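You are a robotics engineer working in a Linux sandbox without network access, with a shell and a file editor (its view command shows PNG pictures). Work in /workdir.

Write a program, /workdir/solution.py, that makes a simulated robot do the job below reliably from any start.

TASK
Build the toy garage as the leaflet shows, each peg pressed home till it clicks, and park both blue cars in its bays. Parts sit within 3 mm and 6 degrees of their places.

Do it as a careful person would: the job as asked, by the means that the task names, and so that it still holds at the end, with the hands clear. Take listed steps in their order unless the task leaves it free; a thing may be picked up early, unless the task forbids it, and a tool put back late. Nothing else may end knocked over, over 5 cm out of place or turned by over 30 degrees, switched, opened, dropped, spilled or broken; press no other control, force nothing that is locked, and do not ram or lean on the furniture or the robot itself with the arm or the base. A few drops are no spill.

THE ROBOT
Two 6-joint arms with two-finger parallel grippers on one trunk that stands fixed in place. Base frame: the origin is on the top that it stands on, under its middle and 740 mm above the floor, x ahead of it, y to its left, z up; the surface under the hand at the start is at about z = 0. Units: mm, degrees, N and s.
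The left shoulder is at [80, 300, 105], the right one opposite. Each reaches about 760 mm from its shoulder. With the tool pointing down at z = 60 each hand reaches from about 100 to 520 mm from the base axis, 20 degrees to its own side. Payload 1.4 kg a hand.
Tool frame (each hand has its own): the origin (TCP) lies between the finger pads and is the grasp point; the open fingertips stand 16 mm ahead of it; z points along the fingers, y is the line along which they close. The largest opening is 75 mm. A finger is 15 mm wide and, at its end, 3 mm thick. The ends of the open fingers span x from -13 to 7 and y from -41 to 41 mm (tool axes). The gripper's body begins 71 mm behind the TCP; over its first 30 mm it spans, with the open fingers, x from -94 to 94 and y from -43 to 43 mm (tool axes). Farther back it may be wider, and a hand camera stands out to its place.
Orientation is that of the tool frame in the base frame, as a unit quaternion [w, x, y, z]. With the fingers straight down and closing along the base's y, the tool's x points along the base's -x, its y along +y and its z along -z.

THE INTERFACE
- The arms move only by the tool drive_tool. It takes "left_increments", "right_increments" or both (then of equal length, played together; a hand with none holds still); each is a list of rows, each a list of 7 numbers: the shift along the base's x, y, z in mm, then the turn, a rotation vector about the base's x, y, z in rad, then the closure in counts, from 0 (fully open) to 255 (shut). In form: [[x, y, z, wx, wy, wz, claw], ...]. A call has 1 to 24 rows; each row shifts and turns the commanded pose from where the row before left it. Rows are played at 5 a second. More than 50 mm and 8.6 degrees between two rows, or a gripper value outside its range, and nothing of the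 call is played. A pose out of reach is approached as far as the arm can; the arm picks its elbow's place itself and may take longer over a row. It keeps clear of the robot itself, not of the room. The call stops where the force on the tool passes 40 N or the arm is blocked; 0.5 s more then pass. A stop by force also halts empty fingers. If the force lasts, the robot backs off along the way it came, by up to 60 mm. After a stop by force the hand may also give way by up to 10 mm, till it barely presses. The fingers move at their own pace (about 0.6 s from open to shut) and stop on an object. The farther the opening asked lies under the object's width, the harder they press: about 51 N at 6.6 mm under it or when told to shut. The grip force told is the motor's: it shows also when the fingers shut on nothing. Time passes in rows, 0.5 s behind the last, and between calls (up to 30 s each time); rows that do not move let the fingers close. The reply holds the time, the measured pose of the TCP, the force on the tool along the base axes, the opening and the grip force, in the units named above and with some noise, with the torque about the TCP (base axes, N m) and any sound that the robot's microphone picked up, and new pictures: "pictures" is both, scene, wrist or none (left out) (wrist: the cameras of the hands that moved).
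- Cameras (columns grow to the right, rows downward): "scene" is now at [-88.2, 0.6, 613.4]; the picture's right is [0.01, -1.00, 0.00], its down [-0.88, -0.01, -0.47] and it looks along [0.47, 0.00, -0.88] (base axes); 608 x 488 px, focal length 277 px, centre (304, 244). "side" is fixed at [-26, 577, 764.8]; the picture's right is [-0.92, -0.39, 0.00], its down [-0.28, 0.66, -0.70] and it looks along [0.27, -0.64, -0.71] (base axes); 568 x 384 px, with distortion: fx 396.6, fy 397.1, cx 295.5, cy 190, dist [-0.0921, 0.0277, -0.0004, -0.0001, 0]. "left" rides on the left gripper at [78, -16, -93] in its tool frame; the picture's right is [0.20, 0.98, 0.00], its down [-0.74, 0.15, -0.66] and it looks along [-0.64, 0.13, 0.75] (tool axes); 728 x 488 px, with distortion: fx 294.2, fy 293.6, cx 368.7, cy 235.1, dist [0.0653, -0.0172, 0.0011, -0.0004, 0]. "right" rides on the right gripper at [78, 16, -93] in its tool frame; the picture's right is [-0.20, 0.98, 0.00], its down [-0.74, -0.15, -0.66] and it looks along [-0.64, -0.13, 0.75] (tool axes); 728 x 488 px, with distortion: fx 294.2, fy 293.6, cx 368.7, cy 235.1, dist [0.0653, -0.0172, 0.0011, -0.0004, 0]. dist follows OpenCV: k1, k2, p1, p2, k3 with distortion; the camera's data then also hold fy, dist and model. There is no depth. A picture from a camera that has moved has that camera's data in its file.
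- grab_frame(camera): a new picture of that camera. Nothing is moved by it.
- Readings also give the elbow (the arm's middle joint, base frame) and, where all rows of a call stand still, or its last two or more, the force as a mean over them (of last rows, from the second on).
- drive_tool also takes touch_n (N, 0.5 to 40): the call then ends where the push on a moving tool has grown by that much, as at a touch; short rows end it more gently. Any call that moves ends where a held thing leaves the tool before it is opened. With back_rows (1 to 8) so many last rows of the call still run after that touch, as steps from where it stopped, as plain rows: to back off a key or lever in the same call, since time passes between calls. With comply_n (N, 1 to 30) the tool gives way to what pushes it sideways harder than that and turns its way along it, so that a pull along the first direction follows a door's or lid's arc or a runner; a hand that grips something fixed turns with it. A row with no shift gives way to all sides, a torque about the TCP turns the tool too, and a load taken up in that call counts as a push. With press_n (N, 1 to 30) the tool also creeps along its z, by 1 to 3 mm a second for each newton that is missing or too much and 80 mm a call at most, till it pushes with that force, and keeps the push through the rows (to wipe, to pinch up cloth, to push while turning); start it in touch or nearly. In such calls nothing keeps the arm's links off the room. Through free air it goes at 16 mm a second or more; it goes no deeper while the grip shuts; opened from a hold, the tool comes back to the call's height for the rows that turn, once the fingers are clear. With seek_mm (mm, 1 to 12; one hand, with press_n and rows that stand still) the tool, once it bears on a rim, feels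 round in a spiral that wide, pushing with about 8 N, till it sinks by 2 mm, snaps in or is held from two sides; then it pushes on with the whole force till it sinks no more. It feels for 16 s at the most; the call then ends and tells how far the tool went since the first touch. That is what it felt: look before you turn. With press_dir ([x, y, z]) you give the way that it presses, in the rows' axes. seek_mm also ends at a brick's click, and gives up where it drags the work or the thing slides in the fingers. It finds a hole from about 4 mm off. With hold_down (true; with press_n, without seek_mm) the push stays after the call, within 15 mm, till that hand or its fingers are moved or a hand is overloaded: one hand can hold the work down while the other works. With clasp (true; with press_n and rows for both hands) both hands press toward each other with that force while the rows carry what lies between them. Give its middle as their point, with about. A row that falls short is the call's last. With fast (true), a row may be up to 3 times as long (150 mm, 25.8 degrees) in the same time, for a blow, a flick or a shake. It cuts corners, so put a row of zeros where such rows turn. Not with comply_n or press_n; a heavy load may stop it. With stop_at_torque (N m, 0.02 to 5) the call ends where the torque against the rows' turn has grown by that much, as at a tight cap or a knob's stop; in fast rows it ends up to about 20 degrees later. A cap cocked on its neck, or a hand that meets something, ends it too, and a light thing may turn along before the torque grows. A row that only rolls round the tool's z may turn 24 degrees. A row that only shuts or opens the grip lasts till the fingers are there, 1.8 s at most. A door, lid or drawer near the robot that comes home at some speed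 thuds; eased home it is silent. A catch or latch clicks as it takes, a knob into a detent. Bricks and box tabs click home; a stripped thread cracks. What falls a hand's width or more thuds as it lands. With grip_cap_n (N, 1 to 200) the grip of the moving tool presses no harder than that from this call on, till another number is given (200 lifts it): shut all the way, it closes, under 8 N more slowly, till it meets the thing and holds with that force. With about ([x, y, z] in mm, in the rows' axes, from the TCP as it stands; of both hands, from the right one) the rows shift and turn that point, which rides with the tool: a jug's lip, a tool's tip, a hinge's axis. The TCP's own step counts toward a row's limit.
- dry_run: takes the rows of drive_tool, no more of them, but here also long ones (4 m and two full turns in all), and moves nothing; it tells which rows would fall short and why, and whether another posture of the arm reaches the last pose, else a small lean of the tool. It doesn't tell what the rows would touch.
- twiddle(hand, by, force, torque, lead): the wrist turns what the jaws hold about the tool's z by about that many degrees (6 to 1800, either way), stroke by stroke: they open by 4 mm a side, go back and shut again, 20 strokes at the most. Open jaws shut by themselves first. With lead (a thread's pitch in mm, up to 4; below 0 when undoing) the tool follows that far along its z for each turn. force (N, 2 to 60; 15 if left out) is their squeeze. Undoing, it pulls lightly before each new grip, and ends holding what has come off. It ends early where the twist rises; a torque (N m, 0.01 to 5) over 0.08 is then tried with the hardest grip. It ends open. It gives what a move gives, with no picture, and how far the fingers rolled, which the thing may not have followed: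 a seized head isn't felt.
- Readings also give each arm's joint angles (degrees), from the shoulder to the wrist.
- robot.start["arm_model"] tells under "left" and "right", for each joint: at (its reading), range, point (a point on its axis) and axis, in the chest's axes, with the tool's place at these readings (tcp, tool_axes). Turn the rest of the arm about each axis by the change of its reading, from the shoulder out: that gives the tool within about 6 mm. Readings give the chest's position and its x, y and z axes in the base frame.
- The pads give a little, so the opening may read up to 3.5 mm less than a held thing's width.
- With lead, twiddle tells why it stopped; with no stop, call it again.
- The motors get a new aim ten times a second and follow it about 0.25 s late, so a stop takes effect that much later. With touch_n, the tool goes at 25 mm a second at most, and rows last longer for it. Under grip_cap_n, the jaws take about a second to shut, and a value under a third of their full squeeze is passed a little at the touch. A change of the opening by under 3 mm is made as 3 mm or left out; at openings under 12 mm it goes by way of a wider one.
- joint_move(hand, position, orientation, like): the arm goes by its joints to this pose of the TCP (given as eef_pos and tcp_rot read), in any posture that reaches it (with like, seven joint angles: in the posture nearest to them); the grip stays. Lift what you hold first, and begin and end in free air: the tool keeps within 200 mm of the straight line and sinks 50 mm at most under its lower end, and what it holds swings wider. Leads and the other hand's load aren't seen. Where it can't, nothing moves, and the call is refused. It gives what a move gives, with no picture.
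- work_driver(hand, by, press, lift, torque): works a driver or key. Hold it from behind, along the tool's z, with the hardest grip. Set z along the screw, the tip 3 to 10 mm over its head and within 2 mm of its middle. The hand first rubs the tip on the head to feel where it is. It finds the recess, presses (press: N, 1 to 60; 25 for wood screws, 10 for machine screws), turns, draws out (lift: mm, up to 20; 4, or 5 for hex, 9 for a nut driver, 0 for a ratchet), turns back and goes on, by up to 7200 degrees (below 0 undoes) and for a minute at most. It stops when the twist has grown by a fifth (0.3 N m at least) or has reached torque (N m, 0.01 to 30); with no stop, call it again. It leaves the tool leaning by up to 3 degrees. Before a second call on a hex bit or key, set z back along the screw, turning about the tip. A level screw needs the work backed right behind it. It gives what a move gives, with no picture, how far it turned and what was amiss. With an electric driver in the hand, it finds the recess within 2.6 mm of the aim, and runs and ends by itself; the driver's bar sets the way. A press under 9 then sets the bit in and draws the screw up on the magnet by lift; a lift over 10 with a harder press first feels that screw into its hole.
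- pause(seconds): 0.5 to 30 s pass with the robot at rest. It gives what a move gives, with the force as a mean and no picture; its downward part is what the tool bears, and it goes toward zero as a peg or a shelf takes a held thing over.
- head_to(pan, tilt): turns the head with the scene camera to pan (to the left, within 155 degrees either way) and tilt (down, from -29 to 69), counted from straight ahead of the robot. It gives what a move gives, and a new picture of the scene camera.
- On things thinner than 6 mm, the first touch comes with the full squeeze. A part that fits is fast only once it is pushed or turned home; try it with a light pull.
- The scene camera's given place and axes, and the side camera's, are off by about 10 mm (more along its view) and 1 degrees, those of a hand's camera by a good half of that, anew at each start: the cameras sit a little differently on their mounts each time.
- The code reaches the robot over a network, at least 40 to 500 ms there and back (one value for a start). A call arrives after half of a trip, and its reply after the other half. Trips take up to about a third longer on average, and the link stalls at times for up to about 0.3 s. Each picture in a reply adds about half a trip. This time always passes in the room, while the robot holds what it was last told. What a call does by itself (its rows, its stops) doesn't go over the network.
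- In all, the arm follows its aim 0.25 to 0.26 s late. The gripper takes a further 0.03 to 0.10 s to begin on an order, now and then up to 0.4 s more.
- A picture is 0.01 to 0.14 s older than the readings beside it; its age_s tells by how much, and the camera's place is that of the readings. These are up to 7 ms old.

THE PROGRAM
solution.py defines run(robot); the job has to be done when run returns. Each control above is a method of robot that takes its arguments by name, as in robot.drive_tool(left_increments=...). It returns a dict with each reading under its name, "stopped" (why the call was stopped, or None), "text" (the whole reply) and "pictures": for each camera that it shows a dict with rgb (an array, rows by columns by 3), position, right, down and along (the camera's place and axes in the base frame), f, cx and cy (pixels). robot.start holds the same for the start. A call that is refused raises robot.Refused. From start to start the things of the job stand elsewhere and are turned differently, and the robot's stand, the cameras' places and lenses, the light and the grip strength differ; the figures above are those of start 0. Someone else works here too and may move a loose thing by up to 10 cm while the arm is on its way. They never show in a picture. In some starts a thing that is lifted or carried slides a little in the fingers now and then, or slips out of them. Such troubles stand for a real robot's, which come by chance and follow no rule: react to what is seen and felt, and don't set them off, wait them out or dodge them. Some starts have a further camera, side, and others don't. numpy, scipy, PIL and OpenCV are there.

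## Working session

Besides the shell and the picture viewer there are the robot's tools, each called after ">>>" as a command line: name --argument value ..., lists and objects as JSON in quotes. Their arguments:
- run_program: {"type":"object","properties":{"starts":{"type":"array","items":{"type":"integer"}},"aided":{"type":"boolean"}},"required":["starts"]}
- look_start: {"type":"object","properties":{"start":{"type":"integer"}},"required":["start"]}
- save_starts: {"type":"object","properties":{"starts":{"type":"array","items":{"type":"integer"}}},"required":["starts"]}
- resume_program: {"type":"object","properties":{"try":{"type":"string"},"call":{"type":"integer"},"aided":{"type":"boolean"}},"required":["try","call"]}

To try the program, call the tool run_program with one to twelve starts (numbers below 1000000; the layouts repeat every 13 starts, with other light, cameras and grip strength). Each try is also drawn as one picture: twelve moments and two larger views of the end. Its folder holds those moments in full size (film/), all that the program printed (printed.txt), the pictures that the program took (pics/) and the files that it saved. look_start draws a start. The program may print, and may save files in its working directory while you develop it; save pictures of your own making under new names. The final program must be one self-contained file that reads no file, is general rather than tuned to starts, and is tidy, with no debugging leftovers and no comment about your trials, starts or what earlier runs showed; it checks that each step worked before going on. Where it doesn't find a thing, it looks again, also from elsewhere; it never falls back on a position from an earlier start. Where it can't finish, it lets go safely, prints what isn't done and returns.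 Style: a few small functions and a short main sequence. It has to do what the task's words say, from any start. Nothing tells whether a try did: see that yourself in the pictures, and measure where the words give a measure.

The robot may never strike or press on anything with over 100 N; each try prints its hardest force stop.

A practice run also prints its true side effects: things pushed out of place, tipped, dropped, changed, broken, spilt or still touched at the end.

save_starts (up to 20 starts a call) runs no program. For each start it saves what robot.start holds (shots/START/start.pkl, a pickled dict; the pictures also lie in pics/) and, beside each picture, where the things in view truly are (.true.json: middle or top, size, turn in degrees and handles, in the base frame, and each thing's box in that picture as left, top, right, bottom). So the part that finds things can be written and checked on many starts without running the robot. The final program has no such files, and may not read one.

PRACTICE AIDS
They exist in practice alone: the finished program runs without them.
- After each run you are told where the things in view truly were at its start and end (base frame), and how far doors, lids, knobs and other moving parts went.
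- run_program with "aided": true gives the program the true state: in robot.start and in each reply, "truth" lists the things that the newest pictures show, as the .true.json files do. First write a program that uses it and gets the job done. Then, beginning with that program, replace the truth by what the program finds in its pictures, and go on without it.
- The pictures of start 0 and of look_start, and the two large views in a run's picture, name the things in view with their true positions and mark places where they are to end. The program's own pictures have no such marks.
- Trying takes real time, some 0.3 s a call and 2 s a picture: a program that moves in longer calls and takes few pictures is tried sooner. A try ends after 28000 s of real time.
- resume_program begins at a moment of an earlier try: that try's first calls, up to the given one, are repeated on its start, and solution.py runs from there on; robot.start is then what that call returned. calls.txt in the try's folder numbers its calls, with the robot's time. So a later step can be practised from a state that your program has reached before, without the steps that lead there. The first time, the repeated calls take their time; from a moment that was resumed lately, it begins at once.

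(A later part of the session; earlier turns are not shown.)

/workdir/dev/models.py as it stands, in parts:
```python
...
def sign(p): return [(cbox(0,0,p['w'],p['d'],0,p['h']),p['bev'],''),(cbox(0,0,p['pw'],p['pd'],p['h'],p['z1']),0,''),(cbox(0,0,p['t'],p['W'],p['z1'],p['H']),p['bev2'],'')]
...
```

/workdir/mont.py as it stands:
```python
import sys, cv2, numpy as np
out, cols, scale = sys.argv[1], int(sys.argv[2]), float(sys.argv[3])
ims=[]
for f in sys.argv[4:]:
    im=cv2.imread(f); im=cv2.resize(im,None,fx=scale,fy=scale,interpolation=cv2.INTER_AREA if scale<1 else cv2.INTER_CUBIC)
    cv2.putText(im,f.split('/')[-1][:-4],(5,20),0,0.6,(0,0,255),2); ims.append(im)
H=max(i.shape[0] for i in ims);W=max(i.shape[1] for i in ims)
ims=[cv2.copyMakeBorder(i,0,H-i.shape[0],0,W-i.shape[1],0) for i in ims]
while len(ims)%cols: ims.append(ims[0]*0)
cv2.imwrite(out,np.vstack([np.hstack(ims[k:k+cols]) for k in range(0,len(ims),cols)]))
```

>>> run_program --starts '[160,161,162,163,164,165,166,170,171,172]' --aided false

```text
start 160: the program ran to its end; ended at 1931 s after 1329 calls; force stops 0; side effects: none; picture: runs/050_start160/film.png
truly, at the start (base frame, mm): garage base middle [302.0, 201.0, 12.0], turned -90.0 degrees; parking deck middle [379.0, 479.0, 25.0], turned -90.0 degrees; mini coupe middle [240.0, -50.0, 17.0], turned -90.0 degrees; mini coupe middle [287.0, -126.0, 17.0], turned -93.0 degrees; fuel pump middle [363.0, -5.0, 12.0], turned 68.0 degrees; fuel pump middle [369.0, -116.0, 12.0], turned 88.0 degrees; pillar middle [465.0, -18.0, 45.0], turned -90.0 degrees; pillar middle [465.0, -76.0, 45.0], turned -90.0 degrees; pillar middle [465.0, -134.0, 45.0], turned -90.0 degrees; pillar middle [465.0, -192.0, 45.0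], turned -90.0 degrees; garage ramp middle [234.0, 479.0, 45.0], turned -90.0 degrees; lamp post middle [400.0, -18.0, 38.0], turned -90.0 degrees; lamp post middle [400.0, -76.0, 38.0], turned -90.0 degrees; parking sign middle [330.0, -192.0, 36.0], turned -90.0 degrees; railing middle [335.0, -96.0, 9.0], turned 85.0 degrees; railing middle [66.0, -144.0, 5.0], turned 70.0 degrees
truly, at the end (base frame, mm): garage base middle [301.0, 199.0, 12.0], turned -89.0 degrees; parking deck middle [301.0, 261.0, 95.0], turned -89.0 degrees; mini coupe middle [334.0, 262.0, 103.0], turned -90.0 degrees; mini coupe middle [268.0, 261.0, 103.0], turned -89.0 degrees; fuel pump middle [300.0, 284.0, 37.0], turned -89.0 degrees; fuel pump middle [300.0, 236.0, 37.0], turned -88.0 degrees; pillar middle [369.0, 200.0, 55.0], turned -180.0 degrees; pillar middle [367.0, 322.0, 55.0], turned -179.0 degrees; pillar middle [233.0, 198.0, 55.0], turned -89.0 degrees; pillar middle [231.0, 320.0, 55.0], turned -179.0 degrees; garage ramp middle [302.0, 123.0, 55.0], turned -89.0 degrees; lamp post middle [341.0, 323.0, 124.0], turned 0.0 degrees; lamp post middle [259.0, 322.0, 124.0], turned 1.0 degrees; parking sign middle [300.0, 323.0, 122.0], turned 90.0 degrees; railing middle [229.0, 260.0, 102.0], turned 90.0 degrees; railing middle [373.0, 262.0, 102.0], turned 91.0 degrees
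the left hand has met something
The garage is built and both cars are parked.

start 161: the program ran to its end; ended at 1736 s after 1498 calls; force stops 0; side effects: none; picture: runs/050_start161/film.png
truly, at the start (base frame, mm): garage base middle [311.0, 198.0, 12.0], turned -176.0 degrees; parking deck middle [384.0, 490.0, 25.0], turned 83.0 degrees; mini coupe middle [240.0, -50.0, 17.0], turned -90.0 degrees; mini coupe middle [246.0, -187.0, 17.0], turned 11.0 degrees; fuel pump middle [277.0, 41.0, 8.0], turned -106.0 degrees; fuel pump middle [315.0, -155.0, 12.0], turned -86.0 degrees; pillar middle [465.0, -18.0, 45.0], turned -90.0 degrees; pillar middle [465.0, -76.0, 45.0], turned -90.0 degrees; pillar middle [465.0, -134.0, 45.0], turned -90.0 degrees; pillar middle [465.0, -192.0, 45.0], turned -90.0 degrees; garage ramp middle [228.0, 510.0, 45.0], turned -85.0 degrees; lamp post middle [400.0, -18.0, 38.0], turned -90.0 degrees; lamp post middle [400.0, -76.0, 38.0], turned -90.0 degrees; parking sign middle [330.0, -192.0, 36.0], turned -90.0 degrees; railing middle [342.0, -70.0, 16.0], turned -90.0 degrees; railing middle [294.0, -70.0, 16.0], turned -90.0 degrees
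truly, at the end (base frame, mm): garage base middle [309.0, 200.0, 12.0], turned -176.0 degrees; parking deck middle [369.0, 205.0, 95.0], turned -176.0 degrees; mini coupe middle [371.0, 171.0, 103.0], turned -175.0 degrees; mini coupe middle [367.0, 238.0, 103.0], turned -176.0 degrees; fuel pump middle [346.0, 202.0, 37.0], turned 5.0 degrees; fuel pump middle [394.0, 206.0, 37.0], turned 5.0 degrees; pillar middle [436.0, 141.0, 55.0], turned -176.0 degrees; pillar middle [425.0, 277.0, 55.0], turned -86.0 degrees; pillar middle [314.0, 132.0, 55.0], turned -176.0 degrees; pillar middle [304.0, 267.0, 55.0], turned -176.0 degrees; garage ramp middle [233.0, 194.0, 55.0], turned -176.0 degrees; lamp post middle [434.0, 169.0, 124.0], turned -175.0 degrees; lamp post middle [428.0, 251.0, 124.0], turned -85.0 degrees; parking sign middle [431.0, 210.0, 122.0], turned 4.0 degrees; railing middle [364.0, 277.0, 102.0], turned 5.0 degrees; railing middle [375.0, 133.0, 102.0], turned 4.0 degrees
a sign is not where it was
The garage is built and both cars are parked.

start 162: the program ran to its end; ended at 1568 s after 1271 calls; force stops 0; side effects: none; picture: runs/050_start162/film.png
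truly, at the start (base frame, mm): garage base middle [297.0, 262.0, 12.0], turned -95.0 degrees; parking deck middle [354.0, 547.0, 25.0], turned -7.0 degrees; mini coupe middle [190.0, 0.0, 17.0], turned -90.0 degrees; mini coupe middle [0.0, -114.0, 13.0], turned 8.0 degrees; fuel pump middle [266.0, 52.0, 12.0], turned -81.0 degrees; fuel pump middle [350.0, -142.0, 27.0], turned -90.0 degrees; pillar middle [415.0, 32.0, 45.0], turned -90.0 degrees; pillar middle [415.0, -26.0, 45.0], turned -90.0 degrees; pillar middle [415.0, -84.0, 45.0], turned -90.0 degrees; pillar middle [415.0, -142.0, 45.0], turned -90.0 degrees; garage ramp middle [198.0, 586.0, 28.0], turned -87.0 degrees; lamp post middle [350.0, 32.0, 38.0], turned -90.0 degrees; lamp post middle [350.0, -26.0, 38.0], turned -90.0 degrees; parking sign middle [280.0, -142.0, 36.0], turned -90.0 degrees; railing middle [367.0, 101.0, 5.0], turned 14.0 degrees; railing middle [202.0, -107.0, 9.0], turned 114.0 degrees
truly, at the end (base frame, mm): garage base middle [296.0, 263.0, 12.0], turned -95.0 degrees; parking deck middle [301.0, 324.0, 95.0], turned -95.0 degrees; mini coupe middle [268.0, 327.0, 103.0], turned -96.0 degrees; mini coupe middle [335.0, 321.0, 103.0], turned -93.0 degrees; fuel pump middle [299.0, 300.0, 37.0], turned 85.0 degrees; fuel pump middle [303.0, 347.0, 37.0], turned 85.0 degrees; pillar middle [374.0, 379.0, 55.0], turned 85.0 degrees; pillar middle [364.0, 257.0, 55.0], turned -4.0 degrees; pillar middle [238.0, 390.0, 55.0], turned 84.0 degrees; pillar middle [228.0, 268.0, 55.0], turned 86.0 degrees; garage ramp middle [290.0, 186.0, 55.0], turned -94.0 degrees; lamp post middle [347.0, 382.0, 124.0], turned -95.0 degrees; lamp post middle [265.0, 390.0, 124.0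], turned -5.0 degrees; parking sign middle [306.0, 386.0, 122.0], turned 85.0 degrees; railing middle [229.0, 330.0, 102.0], turned -95.0 degrees; railing middle [373.0, 318.0, 102.0], turned 85.0 degrees
The garage is built and both cars are parked.

start 163: the program ran to its end; ended at 2462 s after 1891 calls; force stops 0; side effects: none; picture: runs/050_start163/film.png
truly, at the start (base frame, mm): garage base middle [241.0, 129.0, 12.0], turned -177.0 degrees; parking deck middle [383.0, 416.0, 25.0], turned -83.0 degrees; mini coupe middle [240.0, -100.0, 17.0], turned -90.0 degrees; mini coupe middle [174.0, -176.0, 13.0], turned -86.0 degrees; fuel pump middle [380.0, -167.0, 12.0], turned 173.0 degrees; fuel pump middle [372.0, -245.0, 12.0], turned 180.0 degrees; pillar middle [465.0, -68.0, 45.0], turned -90.0 degrees; pillar middle [465.0, -126.0, 45.0], turned -90.0 degrees; pillar middle [465.0, -184.0, 45.0], turned -90.0 degrees; pillar middle [465.0, -242.0, 45.0], turned -90.0 degrees; garage ramp middle [239.0, 396.0, 45.0], turned -83.0 degrees; lamp post middle [400.0, -68.0, 38.0], turned -90.0 degrees; lamp post middle [400.0, -126.0, 38.0], turned -90.0 degrees; parking sign middle [330.0, -242.0, 36.0], turned -90.0 degrees; railing middle [348.0, -209.0, 9.0], turned -2.0 degrees; railing middle [294.0, -120.0, 16.0], turned -90.0 degrees
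truly, at the end (base frame, mm): garage base middle [241.0, 129.0, 12.0], turned -177.0 degrees; parking deck middle [301.0, 132.0, 95.0], turned -177.0 degrees; mini coupe middle [303.0, 98.0, 103.0], turned -176.0 degrees; mini coupe middle [300.0, 166.0, 103.0], turned -175.0 degrees; fuel pump middle [278.0, 131.0, 37.0], turned -177.0 degrees; fuel pump middle [326.0, 133.0, 37.0], turned -178.0 degrees; pillar middle [359.0, 203.0, 55.0], turned -177.0 degrees; pillar middle [366.0, 67.0, 55.0], turned -88.0 degrees; pillar middle [237.0, 197.0, 55.0], turned 93.0 degrees; pillar middle [244.0, 61.0, 55.0], turned 3.0 degrees; garage ramp middle [164.0, 125.0, 55.0], turned -177.0 degrees; lamp post middle [365.0, 94.0, 124.0], turned -177.0 degrees; lamp post middle [361.0, 176.0, 124.0], turned -177.0 degrees; parking sign middle [363.0, 135.0, 122.0], turned -177.0 degrees; railing middle [298.0, 204.0, 102.0], turned -177.0 degrees; railing middle [305.0, 60.0, 102.0], turned 4.0 degrees
a pillar cannot be seated as it is held
a pillar cannot be seated as it is held
a pillar cannot be seated as it is held
a car stands askew
a car is not where it was
a car is not where it was
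a car is not where it was
the right arm cannot go that way
the left hand has missed
The garage is built and both cars are parked.

start 164: the program ran to its end; ended at 1743 s after 1413 calls; force stops 0; side effects: none; picture: runs/050_start164/film.png
truly, at the start (base frame, mm): garage base middle [297.0, 231.0, 12.0], turned 161.0 degrees; parking deck middle [400.0, 490.0, 25.0], turned -90.0 degrees; mini coupe middle [240.0, -50.0, 17.0], turned -90.0 degrees; mini coupe middle [240.0, -155.0, 17.0], turned -90.0 degrees; fuel pump middle [334.0, -131.0, 12.0], turned 97.0 degrees; fuel pump middle [424.0, 52.0, 8.0], turned -132.0 degrees; pillar middle [465.0, -18.0, 45.0], turned -90.0 degrees; pillar middle [465.0, -76.0, 45.0], turned -90.0 degrees; pillar middle [465.0, -134.0, 45.0], turned -90.0 degrees; pillar middle [465.0, -192.0, 45.0], turned -90.0 degrees; garage ramp middle [260.0, 473.0, 28.0], turned 74.0 degrees; lamp post middle [400.0, -18.0, 38.0], turned -90.0 degrees; lamp post middle [400.0, -76.0, 38.0], turned -90.0 degrees; parking sign middle [330.0, -192.0, 36.0], turned -90.0 degrees; railing middle [199.0, 54.0, 5.0], turned -1.0 degrees; railing middle [142.0, -156.0, 5.0], turned 138.0 degrees
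truly, at the end (base frame, mm): garage base middle [296.0, 231.0, 12.0], turned 161.0 degrees; parking deck middle [354.0, 212.0, 95.0], turned 161.0 degrees; mini coupe middle [366.0, 243.0, 103.0], turned 161.0 degrees; mini coupe middle [341.0, 180.0, 103.0], turned 161.0 degrees; fuel pump middle [377.0, 203.0, 37.0], turned 161.0 degrees; pillar middle [434.0, 255.0, 55.0], turned 161.0 degrees; pillar middle [389.0, 127.0, 55.0], turned 161.0 degrees; pillar middle [318.0, 295.0, 55.0], turned 71.0 degrees; pillar middle [274.0, 167.0, 55.0], turned -109.0 degrees; garage ramp middle [224.0, 256.0, 55.0], turned 161.0 degrees; lamp post middle [426.0, 230.0, 124.0], turned -19.0 degrees; lamp post middle [399.0, 153.0, 124.0], turned -109.0 degrees; parking sign middle [412.0, 192.0, 122.0], turned -18.0 degrees; railing middle [377.0, 280.0, 102.0], turned 161.0 degrees; railing middle [330.0, 144.0, 102.0], turned 161.0 degrees; deck tray middle [350.0, 490.0, 7.0], turned -90.0 degrees
the left arm was stopped: stopped in row 7 (left hand): the held thing left the tool; the commanded pose is now the measured one
The garage is built and both cars are parked.

start 165: the program ran to its end; ended at 1551 s after 1223 calls; force stops 0; side effects: none; picture: runs/050_start165/film.png
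truly, at the start (base frame, mm): garage base middle [220.0, -85.0, 12.0], turned -166.0 degrees; parking deck middle [372.0, 169.0, 25.0], turned -93.0 degrees; mini coupe middle [234.0, -312.0, 17.0], turned -151.0 degrees; mini coupe middle [240.0, -455.0, 17.0], turned -90.0 degrees; fuel pump middle [400.0, -434.0, 27.0], turned -90.0 degrees; fuel pump middle [383.0, -481.0, 12.0], turned 35.0 degrees; pillar middle [465.0, -318.0, 45.0], turned -90.0 degrees; pillar middle [465.0, -376.0, 45.0], turned -90.0 degrees; pillar middle [465.0, -434.0, 45.0], turned -90.0 degrees; pillar middle [465.0, -492.0, 45.0], turned -90.0 degrees; garage ramp middle [227.0, 176.0, 45.0], turned -93.0 degrees; lamp post middle [400.0, -318.0, 38.0], turned -90.0 degrees; lamp post middle [400.0, -376.0, 38.0], turned -90.0 degrees; parking sign middle [330.0, -492.0, 36.0], turned -90.0 degrees; railing middle [320.0, -429.0, 9.0], turned -123.0 degrees; railing middle [126.0, -441.0, 5.0], turned 49.0 degrees
truly, at the end (base frame, mm): garage base middle [220.0, -85.0, 12.0], turned -166.0 degrees; parking deck middle [278.0, -71.0, 95.0], turned -166.0 degrees; mini coupe middle [286.0, -104.0, 103.0], turned -166.0 degrees; mini coupe middle [270.0, -38.0, 103.0], turned -165.0 degrees; fuel pump middle [302.0, -65.0, 37.0], turned 14.0 degrees; fuel pump middle [255.0, -76.0, 37.0], turned -166.0 degrees; pillar middle [322.0, 10.0, 55.0], turned -77.0 degrees; pillar middle [203.0, -19.0, 55.0], turned -166.0 degrees; pillar middle [354.0, -122.0, 55.0], turned -166.0 degrees; pillar middle [236.0, -151.0, 55.0], turned 104.0 degrees; garage ramp middle [145.0, -103.0, 55.0], turned -166.0 degrees; lamp post middle [329.0, -16.0, 124.0], turned -76.0 degrees; lamp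 post middle [348.0, -96.0, 124.0], turned 104.0 degrees; parking sign middle [338.0, -56.0, 122.0], turned 14.0 degrees; railing middle [295.0, -141.0, 102.0], turned 14.0 degrees; railing middle [261.0, -1.0, 102.0], turned -167.0 degrees
the left arm was stopped: out of reach
the right hand has missed
The garage is built and both cars are parked.

start 166: the program ran to its end; ended at 2037 s after 1479 calls; force stops 0; side effects: none; picture: runs/050_start166/film.png
truly, at the start (base frame, mm): garage base middle [333.0, 193.0, 12.0], turned 86.0 degrees; parking deck middle [380.0, 491.0, 25.0], turned -172.0 degrees; mini coupe middle [233.0, -36.0, 17.0], turned -136.0 degrees; mini coupe middle [68.0, -142.0, 13.0], turned 126.0 degrees; fuel pump middle [376.0, -143.0, 12.0], turned 85.0 degrees; fuel pump middle [414.0, -168.0, 12.0], turned -63.0 degrees; pillar middle [465.0, -18.0, 45.0], turned -90.0 degrees; pillar middle [465.0, -76.0, 45.0], turned -90.0 degrees; pillar middle [465.0, -134.0, 45.0], turned -90.0 degrees; pillar middle [465.0, -192.0, 45.0], turned -90.0 degrees; garage ramp middle [255.0, 489.0, 45.0], turned -90.0 degrees; lamp post middle [400.0, -18.0, 38.0], turned -90.0 degrees; lamp post middle [400.0, -76.0, 38.0], turned -90.0 degrees; parking sign middle [330.0, -192.0, 36.0], turned -90.0 degrees; railing middle [346.0, -15.0, 9.0], turned 157.0 degrees; railing middle [278.0, -121.0, 9.0], turned 143.0 degrees
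truly, at the end (base frame, mm): garage base middle [333.0, 194.0, 12.0], turned 86.0 degrees; parking deck middle [328.0, 133.0, 95.0], turned 85.0 degrees; mini coupe middle [362.0, 130.0, 103.0], turned 85.0 degrees; mini coupe middle [295.0, 136.0, 103.0], turned 83.0 degrees; fuel pump middle [330.0, 157.0, 37.0], turned -94.0 degrees; fuel pump middle [326.0, 109.0, 37.0], turned 86.0 degrees; pillar middle [400.0, 189.0, 55.0], turned 176.0 degrees; pillar middle [391.0, 67.0, 55.0], turned -94.0 degrees; pillar middle [265.0, 199.0, 55.0], turned -95.0 degrees; pillar middle [255.0, 78.0, 55.0], turned -95.0 degrees; garage ramp middle [339.0, 270.0, 55.0], turned 85.0 degrees; lamp post middle [282.0, 74.0, 124.0], turned -5.0 degrees; lamp post middle [364.0, 67.0, 124.0], turned -96.0 degrees; parking sign middle [323.0, 71.0, 122.0], turned -94.0 degrees; railing middle [399.0, 127.0, 102.0], turned 85.0 degrees; railing middle [256.0, 139.0, 102.0], turned 85.0 degrees
a pillar is not where it was
a lamp is not where it was
the left arm cannot go that way
The garage is built and both cars are parked.

start 170: the program ran to its end; ended at 1863 s after 1423 calls; force stops 0; side effects: none; picture: runs/050_start170/film.png
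truly, at the start (base frame, mm): garage base middle [321.0, 208.0, 12.0], turned -162.0 degrees; parking deck middle [386.0, 450.0, 25.0], turned -177.0 degrees; mini coupe middle [240.0, -50.0, 17.0], turned -90.0 degrees; mini coupe middle [142.0, -171.0, 13.0], turned 89.0 degrees; fuel pump middle [389.0, -128.0, 12.0], turned 115.0 degrees; fuel pump middle [380.0, 33.0, 11.0], turned -90.0 degrees; pillar middle [465.0, -18.0, 45.0], turned -90.0 degrees; pillar middle [465.0, -76.0, 45.0], turned -90.0 degrees; pillar middle [465.0, -134.0, 45.0], turned -90.0 degrees; pillar middle [465.0, -192.0, 45.0], turned -90.0 degrees; garage ramp middle [255.0, 489.0, 45.0], turned -90.0 degrees; lamp post middle [400.0, -18.0, 38.0], turned -90.0 degrees; lamp post middle [400.0, -76.0, 38.0], turned -90.0 degrees; parking sign middle [330.0, -192.0, 36.0], turned -90.0 degrees; railing middle [325.0, -41.0, 9.0], turned 12.0 degrees; railing middle [251.0, -164.0, 9.0], turned 155.0 degrees
truly, at the end (base frame, mm): garage base middle [320.0, 208.0, 12.0], turned -162.0 degrees; parking deck middle [377.0, 227.0, 95.0], turned -162.0 degrees; mini coupe middle [366.0, 259.0, 103.0], turned -163.0 degrees; mini coupe middle [387.0, 194.0, 103.0], turned -161.0 degrees; fuel pump middle [401.0, 235.0, 37.0], turned 19.0 degrees; fuel pump middle [355.0, 220.0, 37.0], turned 19.0 degrees; pillar middle [414.0, 311.0, 55.0], turned -162.0 degrees; pillar middle [341.0, 143.0, 55.0], turned -72.0 degrees; pillar middle [299.0, 273.0, 55.0], turned 19.0 degrees; garage ramp middle [247.0, 184.0, 55.0], turned -162.0 degrees; lamp post middle [449.0, 208.0, 124.0], turned -162.0 degrees; lamp post middle [423.0, 285.0, 124.0], turned -73.0 degrees; parking sign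 middle [436.0, 247.0, 122.0], turned -162.0 degrees; railing middle [400.0, 159.0, 102.0], turned -161.0 degrees; railing middle [355.0, 296.0, 102.0], turned 18.0 degrees; deck tray middle [350.0, 490.0, 7.0], turned -90.0 degrees
a pump is not where it was
a railing is not where it was
The garage is built and both cars are parked.

start 171: the program ran to its end; ended at 2165 s after 1498 calls; force stops 0; side effects: none; picture: runs/050_start171/film.png
truly, at the start (base frame, mm): garage base middle [393.0, 190.0, 12.0], turned -98.0 degrees; parking deck middle [400.0, 490.0, 25.0], turned -90.0 degrees; mini coupe middle [240.0, -50.0, 17.0], turned -90.0 degrees; mini coupe middle [263.0, -195.0, 17.0], turned -32.0 degrees; fuel pump middle [385.0, -121.0, 12.0], turned -178.0 degrees; fuel pump middle [412.0, -214.0, 13.0], turned 94.0 degrees; pillar middle [465.0, -18.0, 45.0], turned -90.0 degrees; pillar middle [465.0, -76.0, 45.0], turned -90.0 degrees; pillar middle [465.0, -134.0, 45.0], turned -90.0 degrees; pillar middle [465.0, -192.0, 45.0], turned -90.0 degrees; garage ramp middle [252.0, 516.0, 28.0], turned -77.0 degrees; lamp post middle [400.0, -18.0, 38.0], turned -90.0 degrees; lamp post middle [400.0, -76.0, 38.0], turned -90.0 degrees; parking sign middle [330.0, -192.0, 36.0], turned -90.0 degrees; railing middle [202.0, 40.0, 5.0], turned -1.0 degrees; railing middle [220.0, -126.0, 9.0], turned 100.0 degrees
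truly, at the end (base frame, mm): garage base middle [396.0, 190.0, 12.0], turned -99.0 degrees; parking deck middle [405.0, 251.0, 95.0], turned -98.0 degrees; mini coupe middle [438.0, 247.0, 103.0], turned -99.0 degrees; mini coupe middle [374.0, 254.0, 103.0], turned -99.0 degrees; fuel pump middle [409.0, 274.0, 37.0], turned -99.0 degrees; fuel pump middle [402.0, 227.0, 37.0], turned 81.0 degrees; pillar middle [482.0, 301.0, 55.0], turned -8.0 degrees; pillar middle [463.0, 180.0, 55.0], turned -9.0 degrees; pillar middle [348.0, 321.0, 55.0], turned -9.0 degrees; pillar middle [329.0, 201.0, 55.0], turned -99.0 degrees; garage ramp middle [385.0, 115.0, 55.0], turned -99.0 degrees; lamp post middle [455.0, 306.0, 124.0], turned -8.0 degrees; lamp post middle [373.0, 318.0, 124.0], turned -8.0 degrees; parking sign middle [414.0, 312.0, 122.0], turned 81.0 degrees; railing middle [476.0, 240.0, 102.0], turned 82.0 degrees; railing middle [334.0, 261.0, 102.0], turned -98.0 degrees
a ramp is not where it was
a base is not where it was
the base is not to be seen
The garage is built and both cars are parked.

start 172: the program ran to its end; ended at 1931 s after 1475 calls; force stops 0; side effects: none; picture: runs/050_start172/film.png
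truly, at the start (base frame, mm): garage base middle [322.0, 212.0, 12.0], turned -16.0 degrees; parking deck middle [378.0, 489.0, 25.0], turned -90.0 degrees; mini coupe middle [221.0, -19.0, 17.0], turned -102.0 degrees; mini coupe middle [240.0, -155.0, 17.0], turned -90.0 degrees; fuel pump middle [391.0, -142.0, 12.0], turned -166.0 degrees; fuel pump middle [400.0, -192.0, 27.0], turned -90.0 degrees; pillar middle [465.0, -18.0, 45.0], turned -90.0 degrees; pillar middle [465.0, -76.0, 45.0], turned -90.0 degrees; pillar middle [465.0, -134.0, 45.0], turned -90.0 degrees; pillar middle [465.0, -192.0, 45.0], turned -90.0 degrees; garage ramp middle [233.0, 489.0, 45.0], turned -90.0 degrees; lamp post middle [400.0, -18.0, 38.0], turned -90.0 degrees; lamp post middle [400.0, -76.0, 38.0], turned -90.0 degrees; parking sign middle [330.0, -192.0, 36.0], turned -90.0 degrees; railing middle [330.0, -12.0, 9.0], turned 162.0 degrees; railing middle [295.0, -129.0, 9.0], turned 93.0 degrees
truly, at the end (base frame, mm): garage base middle [321.0, 213.0, 12.0], turned -16.0 degrees; parking deck middle [262.0, 231.0, 95.0], turned -16.0 degrees; mini coupe middle [252.0, 198.0, 103.0], turned -17.0 degrees; mini coupe middle [271.0, 263.0, 103.0], turned -17.0 degrees; fuel pump middle [285.0, 223.0, 37.0], turned 164.0 degrees; fuel pump middle [239.0, 237.0, 37.0], turned 163.0 degrees; pillar middle [340.0, 278.0, 55.0], turned -16.0 degrees; pillar middle [302.0, 148.0, 55.0], turned -16.0 degrees; pillar middle [223.0, 312.0, 55.0], turned -106.0 degrees; pillar middle [185.0, 182.0, 55.0], turned -106.0 degrees; garage ramp middle [394.0, 191.0, 55.0], turned -16.0 degrees; lamp post middle [214.0, 288.0, 124.0], turned -16.0 degrees; lamp post middle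 [191.0, 209.0, 124.0], turned -106.0 degrees; parking sign middle [202.0, 248.0, 122.0], turned 164.0 degrees; railing middle [282.0, 300.0, 102.0], turned -16.0 degrees; railing middle [242.0, 162.0, 102.0], turned 163.0 degrees
a car stands askew
The garage is built and both cars are parked.
```

```bash
cd /workdir; cat > dev/m50.py <<'EOF'
import numpy as np
# base, deck, car, car, pump, pump, pillar x4, ramp, lamp, lamp, sign, rail, rail ; '-' = not listed
D={160:"301 199 12 -89;301 261 95 -89;334 262 103 -90;268 261 103 -89;300 284 37 -89;300 236 37 -88;369 200 55 -180;367 322 55 -179;233 198 55 -89;231 320 55 -179;302 123 55 -89;341 323 124 0;259 322 124 1;300 323 122 90;229 260 102 90;373 262 102 91",
161:"309 200 12 -176;369 205 95 -176;371 171 103 -175;367 238 103 -176;346 202 37 5;394 206 37 5;436 141 55 -176;425 277 55 -86;314 132 55 -176;304 267 55 -176;233 194 55 -176;434 169 124 -175;428 251 124 -85;431 210 122 4;364 277 102 5;375 133 102 4",
162:"296 263 12 -95;301 324 95 -95;268 327 103 -96;335 321 103 -93;299 300 37 85;303 347 37 85;374 379 55 85;364 257 55 -4;238 390 55 84;228 268 55 86;290 186 55 -94;347 382 124 -95;265 390 124 -5;306 386 122 85;229 330 102 -95;373 318 102 85",
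163:"241 129 12 -177;301 132 95 -177;303 98 103 -176;300 166 103 -175;278 131 37 -177;326 133 37 -178;359 203 55 -177;366 67 55 -88;237 197 55 93;244 61 55 3;164 125 55 -177;365 94 124 -177;361 176 124 -177;363 135 122 -177;298 204 102 -177;305 60 102 4",
164:"296 231 12 161;354 212 95 161;366 243 103 161;341 180 103 161;377 203 37 161;-;434 255 55 161;389 127 55 161;318 295 55 71;274 167 55 -109;224 256 55 161;426 230 124 -19;399 153 124 -109;412 192 122 -18;377 280 102 161;330 144 102 161",
165:"220 -85 12 -166;278 -71 95 -166;286 -104 103 -166;270 -38 103 -165;302 -65 37 14;255 -76 37 -166;322 10 55 -77;203 -19 55 -166;354 -122 55 -166;236 -151 55 104;145 -103 55 -166;329 -16 124 -76;348 -96 124 104;338 -56 122 14;295 -141 102 14;261 -1 102 -167",
166:"333 194 12 86;328 133 95 85;362 130 103 85;295 136 103 83;330 157 37 -94;326 109 37 86;400 189 55 176;391 67 55 -94;265 199 55 -95;255 78 55 -95;339 270 55 85;282 74 124 -5;364 67 124 -96;323 71 122 -94;399 127 102 85;256 139 102 85",
170:"320 208 12 -162;377 227 95 -162;366 259 103 -163;387 194 103 -161;401 235 37 19;355 220 37 19;414 311 55 -162;341 143 55 -72;299 273 55 19;-;247 184 55 -162;449 208 124 -162;423 285 124 -73;436 247 122 -162;400 159 102 -161;355 296 102 18",
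171:"396 190 12 -99;405 251 95 -98;438 247 103 -99;374 254 103 -99;409 274 37 -99;402 227 37 81;482 301 55 -8;463 180 55 -9;348 321 55 -9;329 201 55 -99;385 115 55 -99;455 306 124 -8;373 318 124 -8;414 312 122 81;476 240 102 82;334 261 102 -98",
172:"321 213 12 -16;262 231 95 -16;252 198 103 -17;271 263 103 -17;285 223 37 164;239 237 37 163;340 278 55 -16;302 148 55 -16;223 312 55 -106;185 182 55 -106;394 191 55 -16;214 288 124 -16;191 209 124 -106;202 248 122 164;282 300 102 -16;242 162 102 163"}
from m44 import S,N
def report(D):
  A=[]
  for s,t in D.items():
    rows=[(n,np.array(p.split(),float)) for n,p in zip(['base']+N,t.split(';')) if p!='-']; b=rows[0][1]; w=np.exp(1j*np.radians(b[3])); o=b[0]+1j*b[1]
    T=dict(S,base=([(0,0,12)],360))
    for _ in range(2):
        P=np.array([p[0]+1j*p[1] for n,p in rows]); L=(P-o)/w
        M=np.array([min((x+1j*y for x,y,z in T[n][0]),key=lambda m:abs(m-l)) for (n,p),l in zip(rows,L)]); k=np.array([n!='car' for n,p in rows])
        w=((P[k]-P[k].mean())*(M[k]-M[k].mean()).conj()).sum(); w/=abs(w); o=P[k].mean()-w*M[k].mean()
    E=(P-o)/w-M; deg=[abs((p[3]-np.degrees(np.angle(w))+T[n][1]/2)%T[n][1]-T[n][1]/2) for n,p in rows]; dz=max(abs(p[2]-T[n][0][0][2]) for n,p in rows)
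    c=[(round(e.real,1),round(e.imag*np.sign(m.imag),1)) for e,m in zip(E[~k],M[~k])]; A+=c
    print(s,len(rows),'pegged %.1f mm'%abs(E[k]).max(),'dz',dz,'deg %.1f'%max(deg),'cars',abs(E[~k]).round(1),np.array(c).tolist())
  print(np.mean(A,0),np.std(A,0))
if __name__=='__main__':
    report(D); import m44; report(m44.D)
EOF
cd dev && python m50.py; cd .. && ls runs/050_start171/pics/*.png | sed 's#.*/##; s/.png//; s/_left/l/; s/_right/r/' | sort -n | tail -30 | tr '\n' ' '; for s in 164 170; do ls runs/050_start$s/film; done | tr '\n' ' '
```

```text
160 16 pegged 1.7 mm dz 0.0 deg 1.3 cars [1.3 1.9] [[-1.2, -0.4], [-1.0, -1.6]]
161 16 pegged 1.2 mm dz 0.0 deg 0.5 cars [1.3 0.5] [[1.2, -0.4], [-0.1, -0.5]]
162 16 pegged 1.2 mm dz 0.0 deg 1.7 cars [1.  0.1] [[-0.6, -0.8], [-0.1, 0.1]]
163 16 pegged 0.9 mm dz 0.0 deg 2.1 cars [0.1 0.3] [[0.1, 0.0], [-0.3, 0.1]]
164 15 pegged 1.6 mm dz 0.0 deg 1.0 cars [1.3 1.8] [[-1.3, -0.2], [1.8, -0.1]]
165 16 pegged 1.3 mm dz 0.0 deg 1.3 cars [0.6 0.5] [[0.5, 0.2], [0.4, -0.3]]
166 16 pegged 1.6 mm dz 0.0 deg 2.4 cars [0.4 1.1] [[-0.3, 0.3], [0.4, -1.0]]
170 15 pegged 1.1 mm dz 0.0 deg 1.3 cars [1.  1.5] [[1.0, -0.2], [1.4, 0.6]]
171 16 pegged 1.4 mm dz 0.0 deg 0.6 cars [1.6 3. ] [[-1.3, -1.0], [1.3, -2.6]]
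172 16 pegged 1.7 mm dz 0.0 deg 0.6 cars [0.6 0.8] [[-0.6, -0.1], [-0.7, -0.2]]
[ 0.03  -0.405] [0.92525672 0.70673545]
140 16 pegged 1.3 mm dz 0.0 deg 1.2 cars [0.6 1.1] [[-0.4, -0.4], [-1.0, -0.4]]
141 16 pegged 1.8 mm dz 0.0 deg 1.6 cars [0.9 1.4] [[-0.8, -0.4], [-1.0, -1.0]]
142 16 pegged 1.4 mm dz 0.0 deg 1.1 cars [1.  1.4] [[-0.6, 0.8], [-0.8, -1.1]]
143 16 pegged 1.1 mm dz 0.0 deg 1.6 cars [1.3 0.7] [[0.1, -1.3], [-0.7, -0.2]]
144 16 pegged 1.4 mm dz 0.0 deg 1.1 cars [1.6 1.2] [[0.1, -1.6], [1.0, 0.7]]
145 16 pegged 0.9 mm dz 0.0 deg 1.7 cars [0.5 1.8] [[-0.4, -0.4], [-1.7, -0.7]]
146 16 pegged 1.2 mm dz 0.0 deg 1.4 cars [0.7 0.6] [[-0.5, -0.5], [-0.5, 0.2]]
147 16 pegged 1.3 mm dz 0.0 deg 0.6 cars [0.9 2.3] [[-0.8, 0.2], [-2.3, -0.2]]
148 16 pegged 1.5 mm dz 0.0 deg 1.2 cars [0.9 0.9] [[0.8, -0.5], [0.8, -0.3]]
149 16 pegged 1.2 mm dz 0.0 deg 1.2 cars [1.5 1.1] [[-1.4, -0.5], [0.0, -1.1]]
[-0.505 -0.435] [0.80403669 0.59772485]
1326l 1341l 1355r 1359r 1361l 1365r 1367l 1381r 1383l 1387r 1389l 1403r 1405l 1410r 1412l 1424r 1426l 1430r 1432l 1465r 1469r 1484r 1488r 1496l 1500l 1524l 1528l 1532l 1553l 1560l 00_0s.png 01_49s.png 02_92s.png 03_178s.png 04_280s.png 05_393s.png 06_615s.png 07_797s.png 08_982s.png 09_1214s.png 10_1426s.png 11_1743s.png 00_0s.png 01_49s.png 02_97s.png 03_185s.png 04_295s.png 05_459s.png 06_640s.png 07_833s.png 08_1028s.png 09_1269s.png 10_1576s.png 11_1863s.png 
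```

```bash
cd /workdir && P=runs/050_start171/pics; python mont.py tmp/m.png 4 0.52 $(for n in 1381 1383 1387 1389 1403 1405 1410 1412 1424 1426 1430 1432 1524 1532 1553 1560; do ls $P/${n}_*.png; done); for s in 164 170; do ls runs/050_start$s/pics/*.png | sed 's#.*/##; s/.png//; s/_left/l/; s/_right/r/' | sort -n | tr '\n' ' ' | cut -c60-560; echo; done
```

```text
035l 040l 047l 052l 056l 064r 071r 078r 083r 087r 092r 097r 104r 111r 116r 136r 141r 147l 152l 173l 178l 182l 210r 215r 234r 238r 245l 249l 268l 275l 279l 304l 308l 327l 334l 338l 361l 365l 386l 392l 396l 416l 421l 439l 454l 460l 467l 471l 485l 489l 496r 500r 525r 529r 535l 539l 562l 568r 572r 574l 578r 580l 607l 612l 626l 630l 636r 640r 661r 665r 673l 677l 698l 702l 706l 733l 737l 755l 762r 766r 770r 781r 793l 798l 812l 818l 824r 828r 857r 861r 869l 873l 894l 900l 904l 916l 931l 936l 952l 956l 9

034l 039l 047l 052l 056l 062l 070r 077r 085r 090r 094r 099r 106r 111r 118r 123r 145r 152r 161r 165r 180r 185r 191l 196l 215l 224r 230r 232l 237r 239l 269r 273r 288r 292r 299l 303l 322l 328l 332l 354l 359l 379l 384l 388l 410l 414l 435l 441l 445l 474l 479l 499l 503l 512r 516r 536r 541r 547l 551l 574l 578l 582l 609r 613r 627r 631r 640l 644l 662l 668l 675r 679r 701r 705r 714l 718l 736l 742l 746l 773l 777l 793l 800r 804r 808r 821r 835l 840l 858l 864l 868l 889l 893l 907l 911l 917r 921r 942r 946r 952l 9
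```

View /workdir/tmp/m.png

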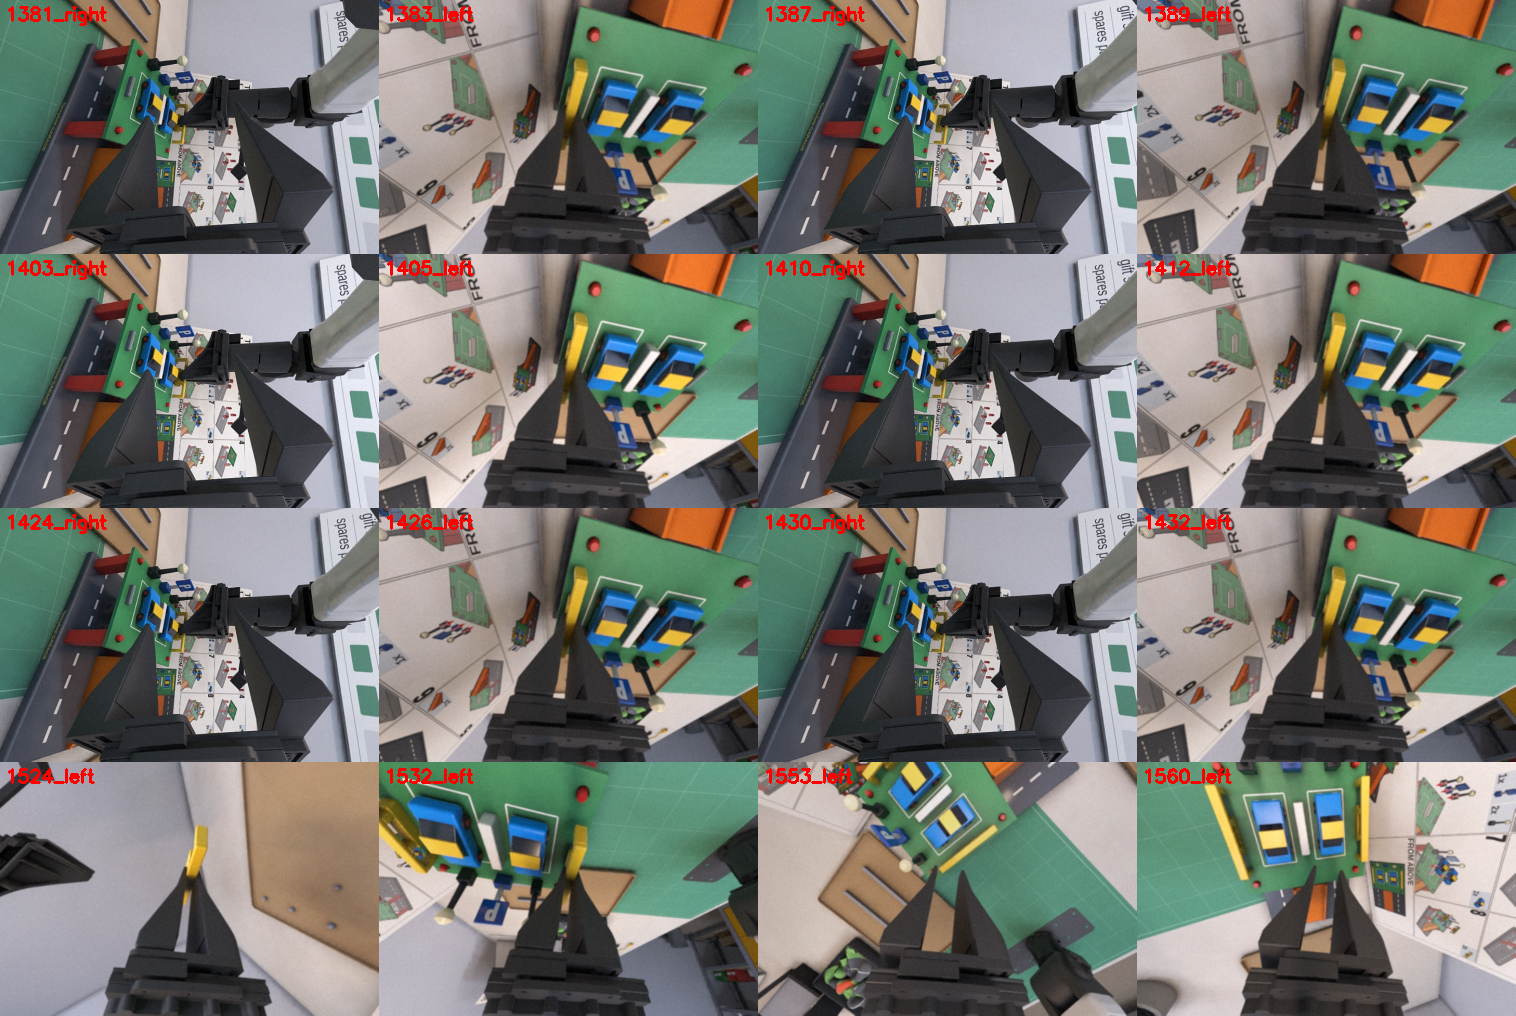

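```bash
cd /workdir; cmp solution.py tmp/final_050.py && echo same; ls runs | tail -15; ls runs/050_start164 runs/050_start164/film; ls runs/050_start164/pics | grep png | tail -40
```

```text
same
045_start159
046_start159
047_start159
048_start159
049_start159
050_start160
050_start161
050_start162
050_start163
050_start164
050_start165
050_start166
050_start170
050_start171
050_start172
runs/050_start164:
calls.txt
film
film.png
pics
printed.txt
solution.py

runs/050_start164/film:
00_0s.png
01_49s.png
02_92s.png
03_178s.png
04_280s.png
05_393s.png
06_615s.png
07_797s.png
08_982s.png
09_1214s.png
10_1426s.png
11_1743s.png
612_left.png
626_left.png
630_left.png
636_right.png
640_right.png
661_right.png
665_right.png
673_left.png
677_left.png
698_left.png
702_left.png
706_left.png
733_left.png
737_left.png
755_left.png
762_right.png
766_right.png
770_right.png
781_right.png
793_left.png
798_left.png
812_left.png
818_left.png
824_right.png
828_right.png
857_right.png
861_right.png
869_left.png
873_left.png
894_left.png
900_left.png
904_left.png
916_left.png
931_left.png
936_left.png
952_left.png
956_left.png
960_left.png
987_left.png
991_left.png
```

```bash
cd /workdir; cat src/j_main.py
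```

```text
# ---------------------------------------------------------------- the job

def on_deck(x, y):
    return shift(x - 61, y, 90)


MISHAPS = (Trouble, ValueError)  # the latter: a fit or a plan that has nothing to go by

# The leaflet's steps: a kind of part and its seats on the base.
STEPS = [(PUMP, [shift(x, 0, 14) for x in (-85, -37)]),
         (PILLAR, [shift(x, y, 14) for x in (-122, 0) for y in (-68, 68)]),
         (DECK, [shift(-61, 0, 84)]),
         (RAMP, [shift(76.1, 0, 14)]),
         (SIGN, [on_deck(-62, 0)]),
         (LAMP, [on_deck(-62, y) for y in (-41, 41)]),
         (CAR, [on_deck(0, y) for y in (-34, 34)]),
         (RAIL, [on_deck(0, y) for y in (-73, 73)])]


def jobs(bench):
    """The seats that are still empty, in the leaflet's order; within a step, the far ones first."""
    built = np.array([part.place[:3, 3] for part in bench.parts if part.carrier is bench.base] + [np.zeros(3)])
    return [(shape, seat) for shape, seats in STEPS for seat in sorted(seats, key=lambda s: -(bench.base.pose @ s)[X, 3])
            if norm(built - seat[:3, 3]).min() > 10]


def check_cars(bench):
    """Looks once more at the cars, which nothing holds in their bays."""
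    for car in [part for part in bench.parts if part.shape is CAR]:
        for view in look_anywhere(bench, car.centre, []):
            check_car(bench, view, car, car.place, 2.7)


def look_round(bench):
    """Surveys the table, a second and a third time if need be."""
    for _ in range(2):
        try:
            return survey(bench)
        except MISHAPS as mishap:
            print(mishap)
    return survey(bench)


def build(bench):
    """Mounts one part after the other, recovering from mishaps."""
    trouble, checked = None, False
    while not checked:
        left = len(jobs(bench))
        try:
            if trouble:
                recover(bench, trouble)
            if left:
                dbg_mark(bench, jobs(bench)[0][0].name)  #dbg
                mount(bench, *jobs(bench)[0])
            else:
                check_cars(bench)
                checked = True
            trouble, bench.mishaps, bench.tried = None, 0, []
        except MISHAPS as mishap:
            print(mishap)
            dbg_trace(mishap)  #dbg
            trouble, bench.mishaps, bench.patience = mishap, bench.mishaps + 1, bench.patience - 1
            if bench.mishaps > 8 or not bench.patience:
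                raise


def withdraw(bench):
    """Lays down what is still held and takes both hands away from the garage."""
    for arm in sorted(bench.arms, key=lambda arm: -abs(arm.lagging - arm.parked).max()):
        for _ in range(3):
            try:
                get_clear(bench, arm)
                if arm.load:
                    set_aside(bench, arm)
                bench.park(arm)
                break
            except MISHAPS as mishap:
                print(mishap)
                bench.mishaps += 1


def run(robot):
    bench = Bench(robot)
    try:
        look_round(bench)
        build(bench)
        print('The garage is built and both cars are parked.')
    except MISHAPS as trouble:
        undone = ', '.join(shape.name for shape, _ in jobs(bench)) if bench.base else 'all the parts'
        print(f'Giving up: {trouble}. Not in place: {undone}')
    if bench.base:
        withdraw(bench)
```

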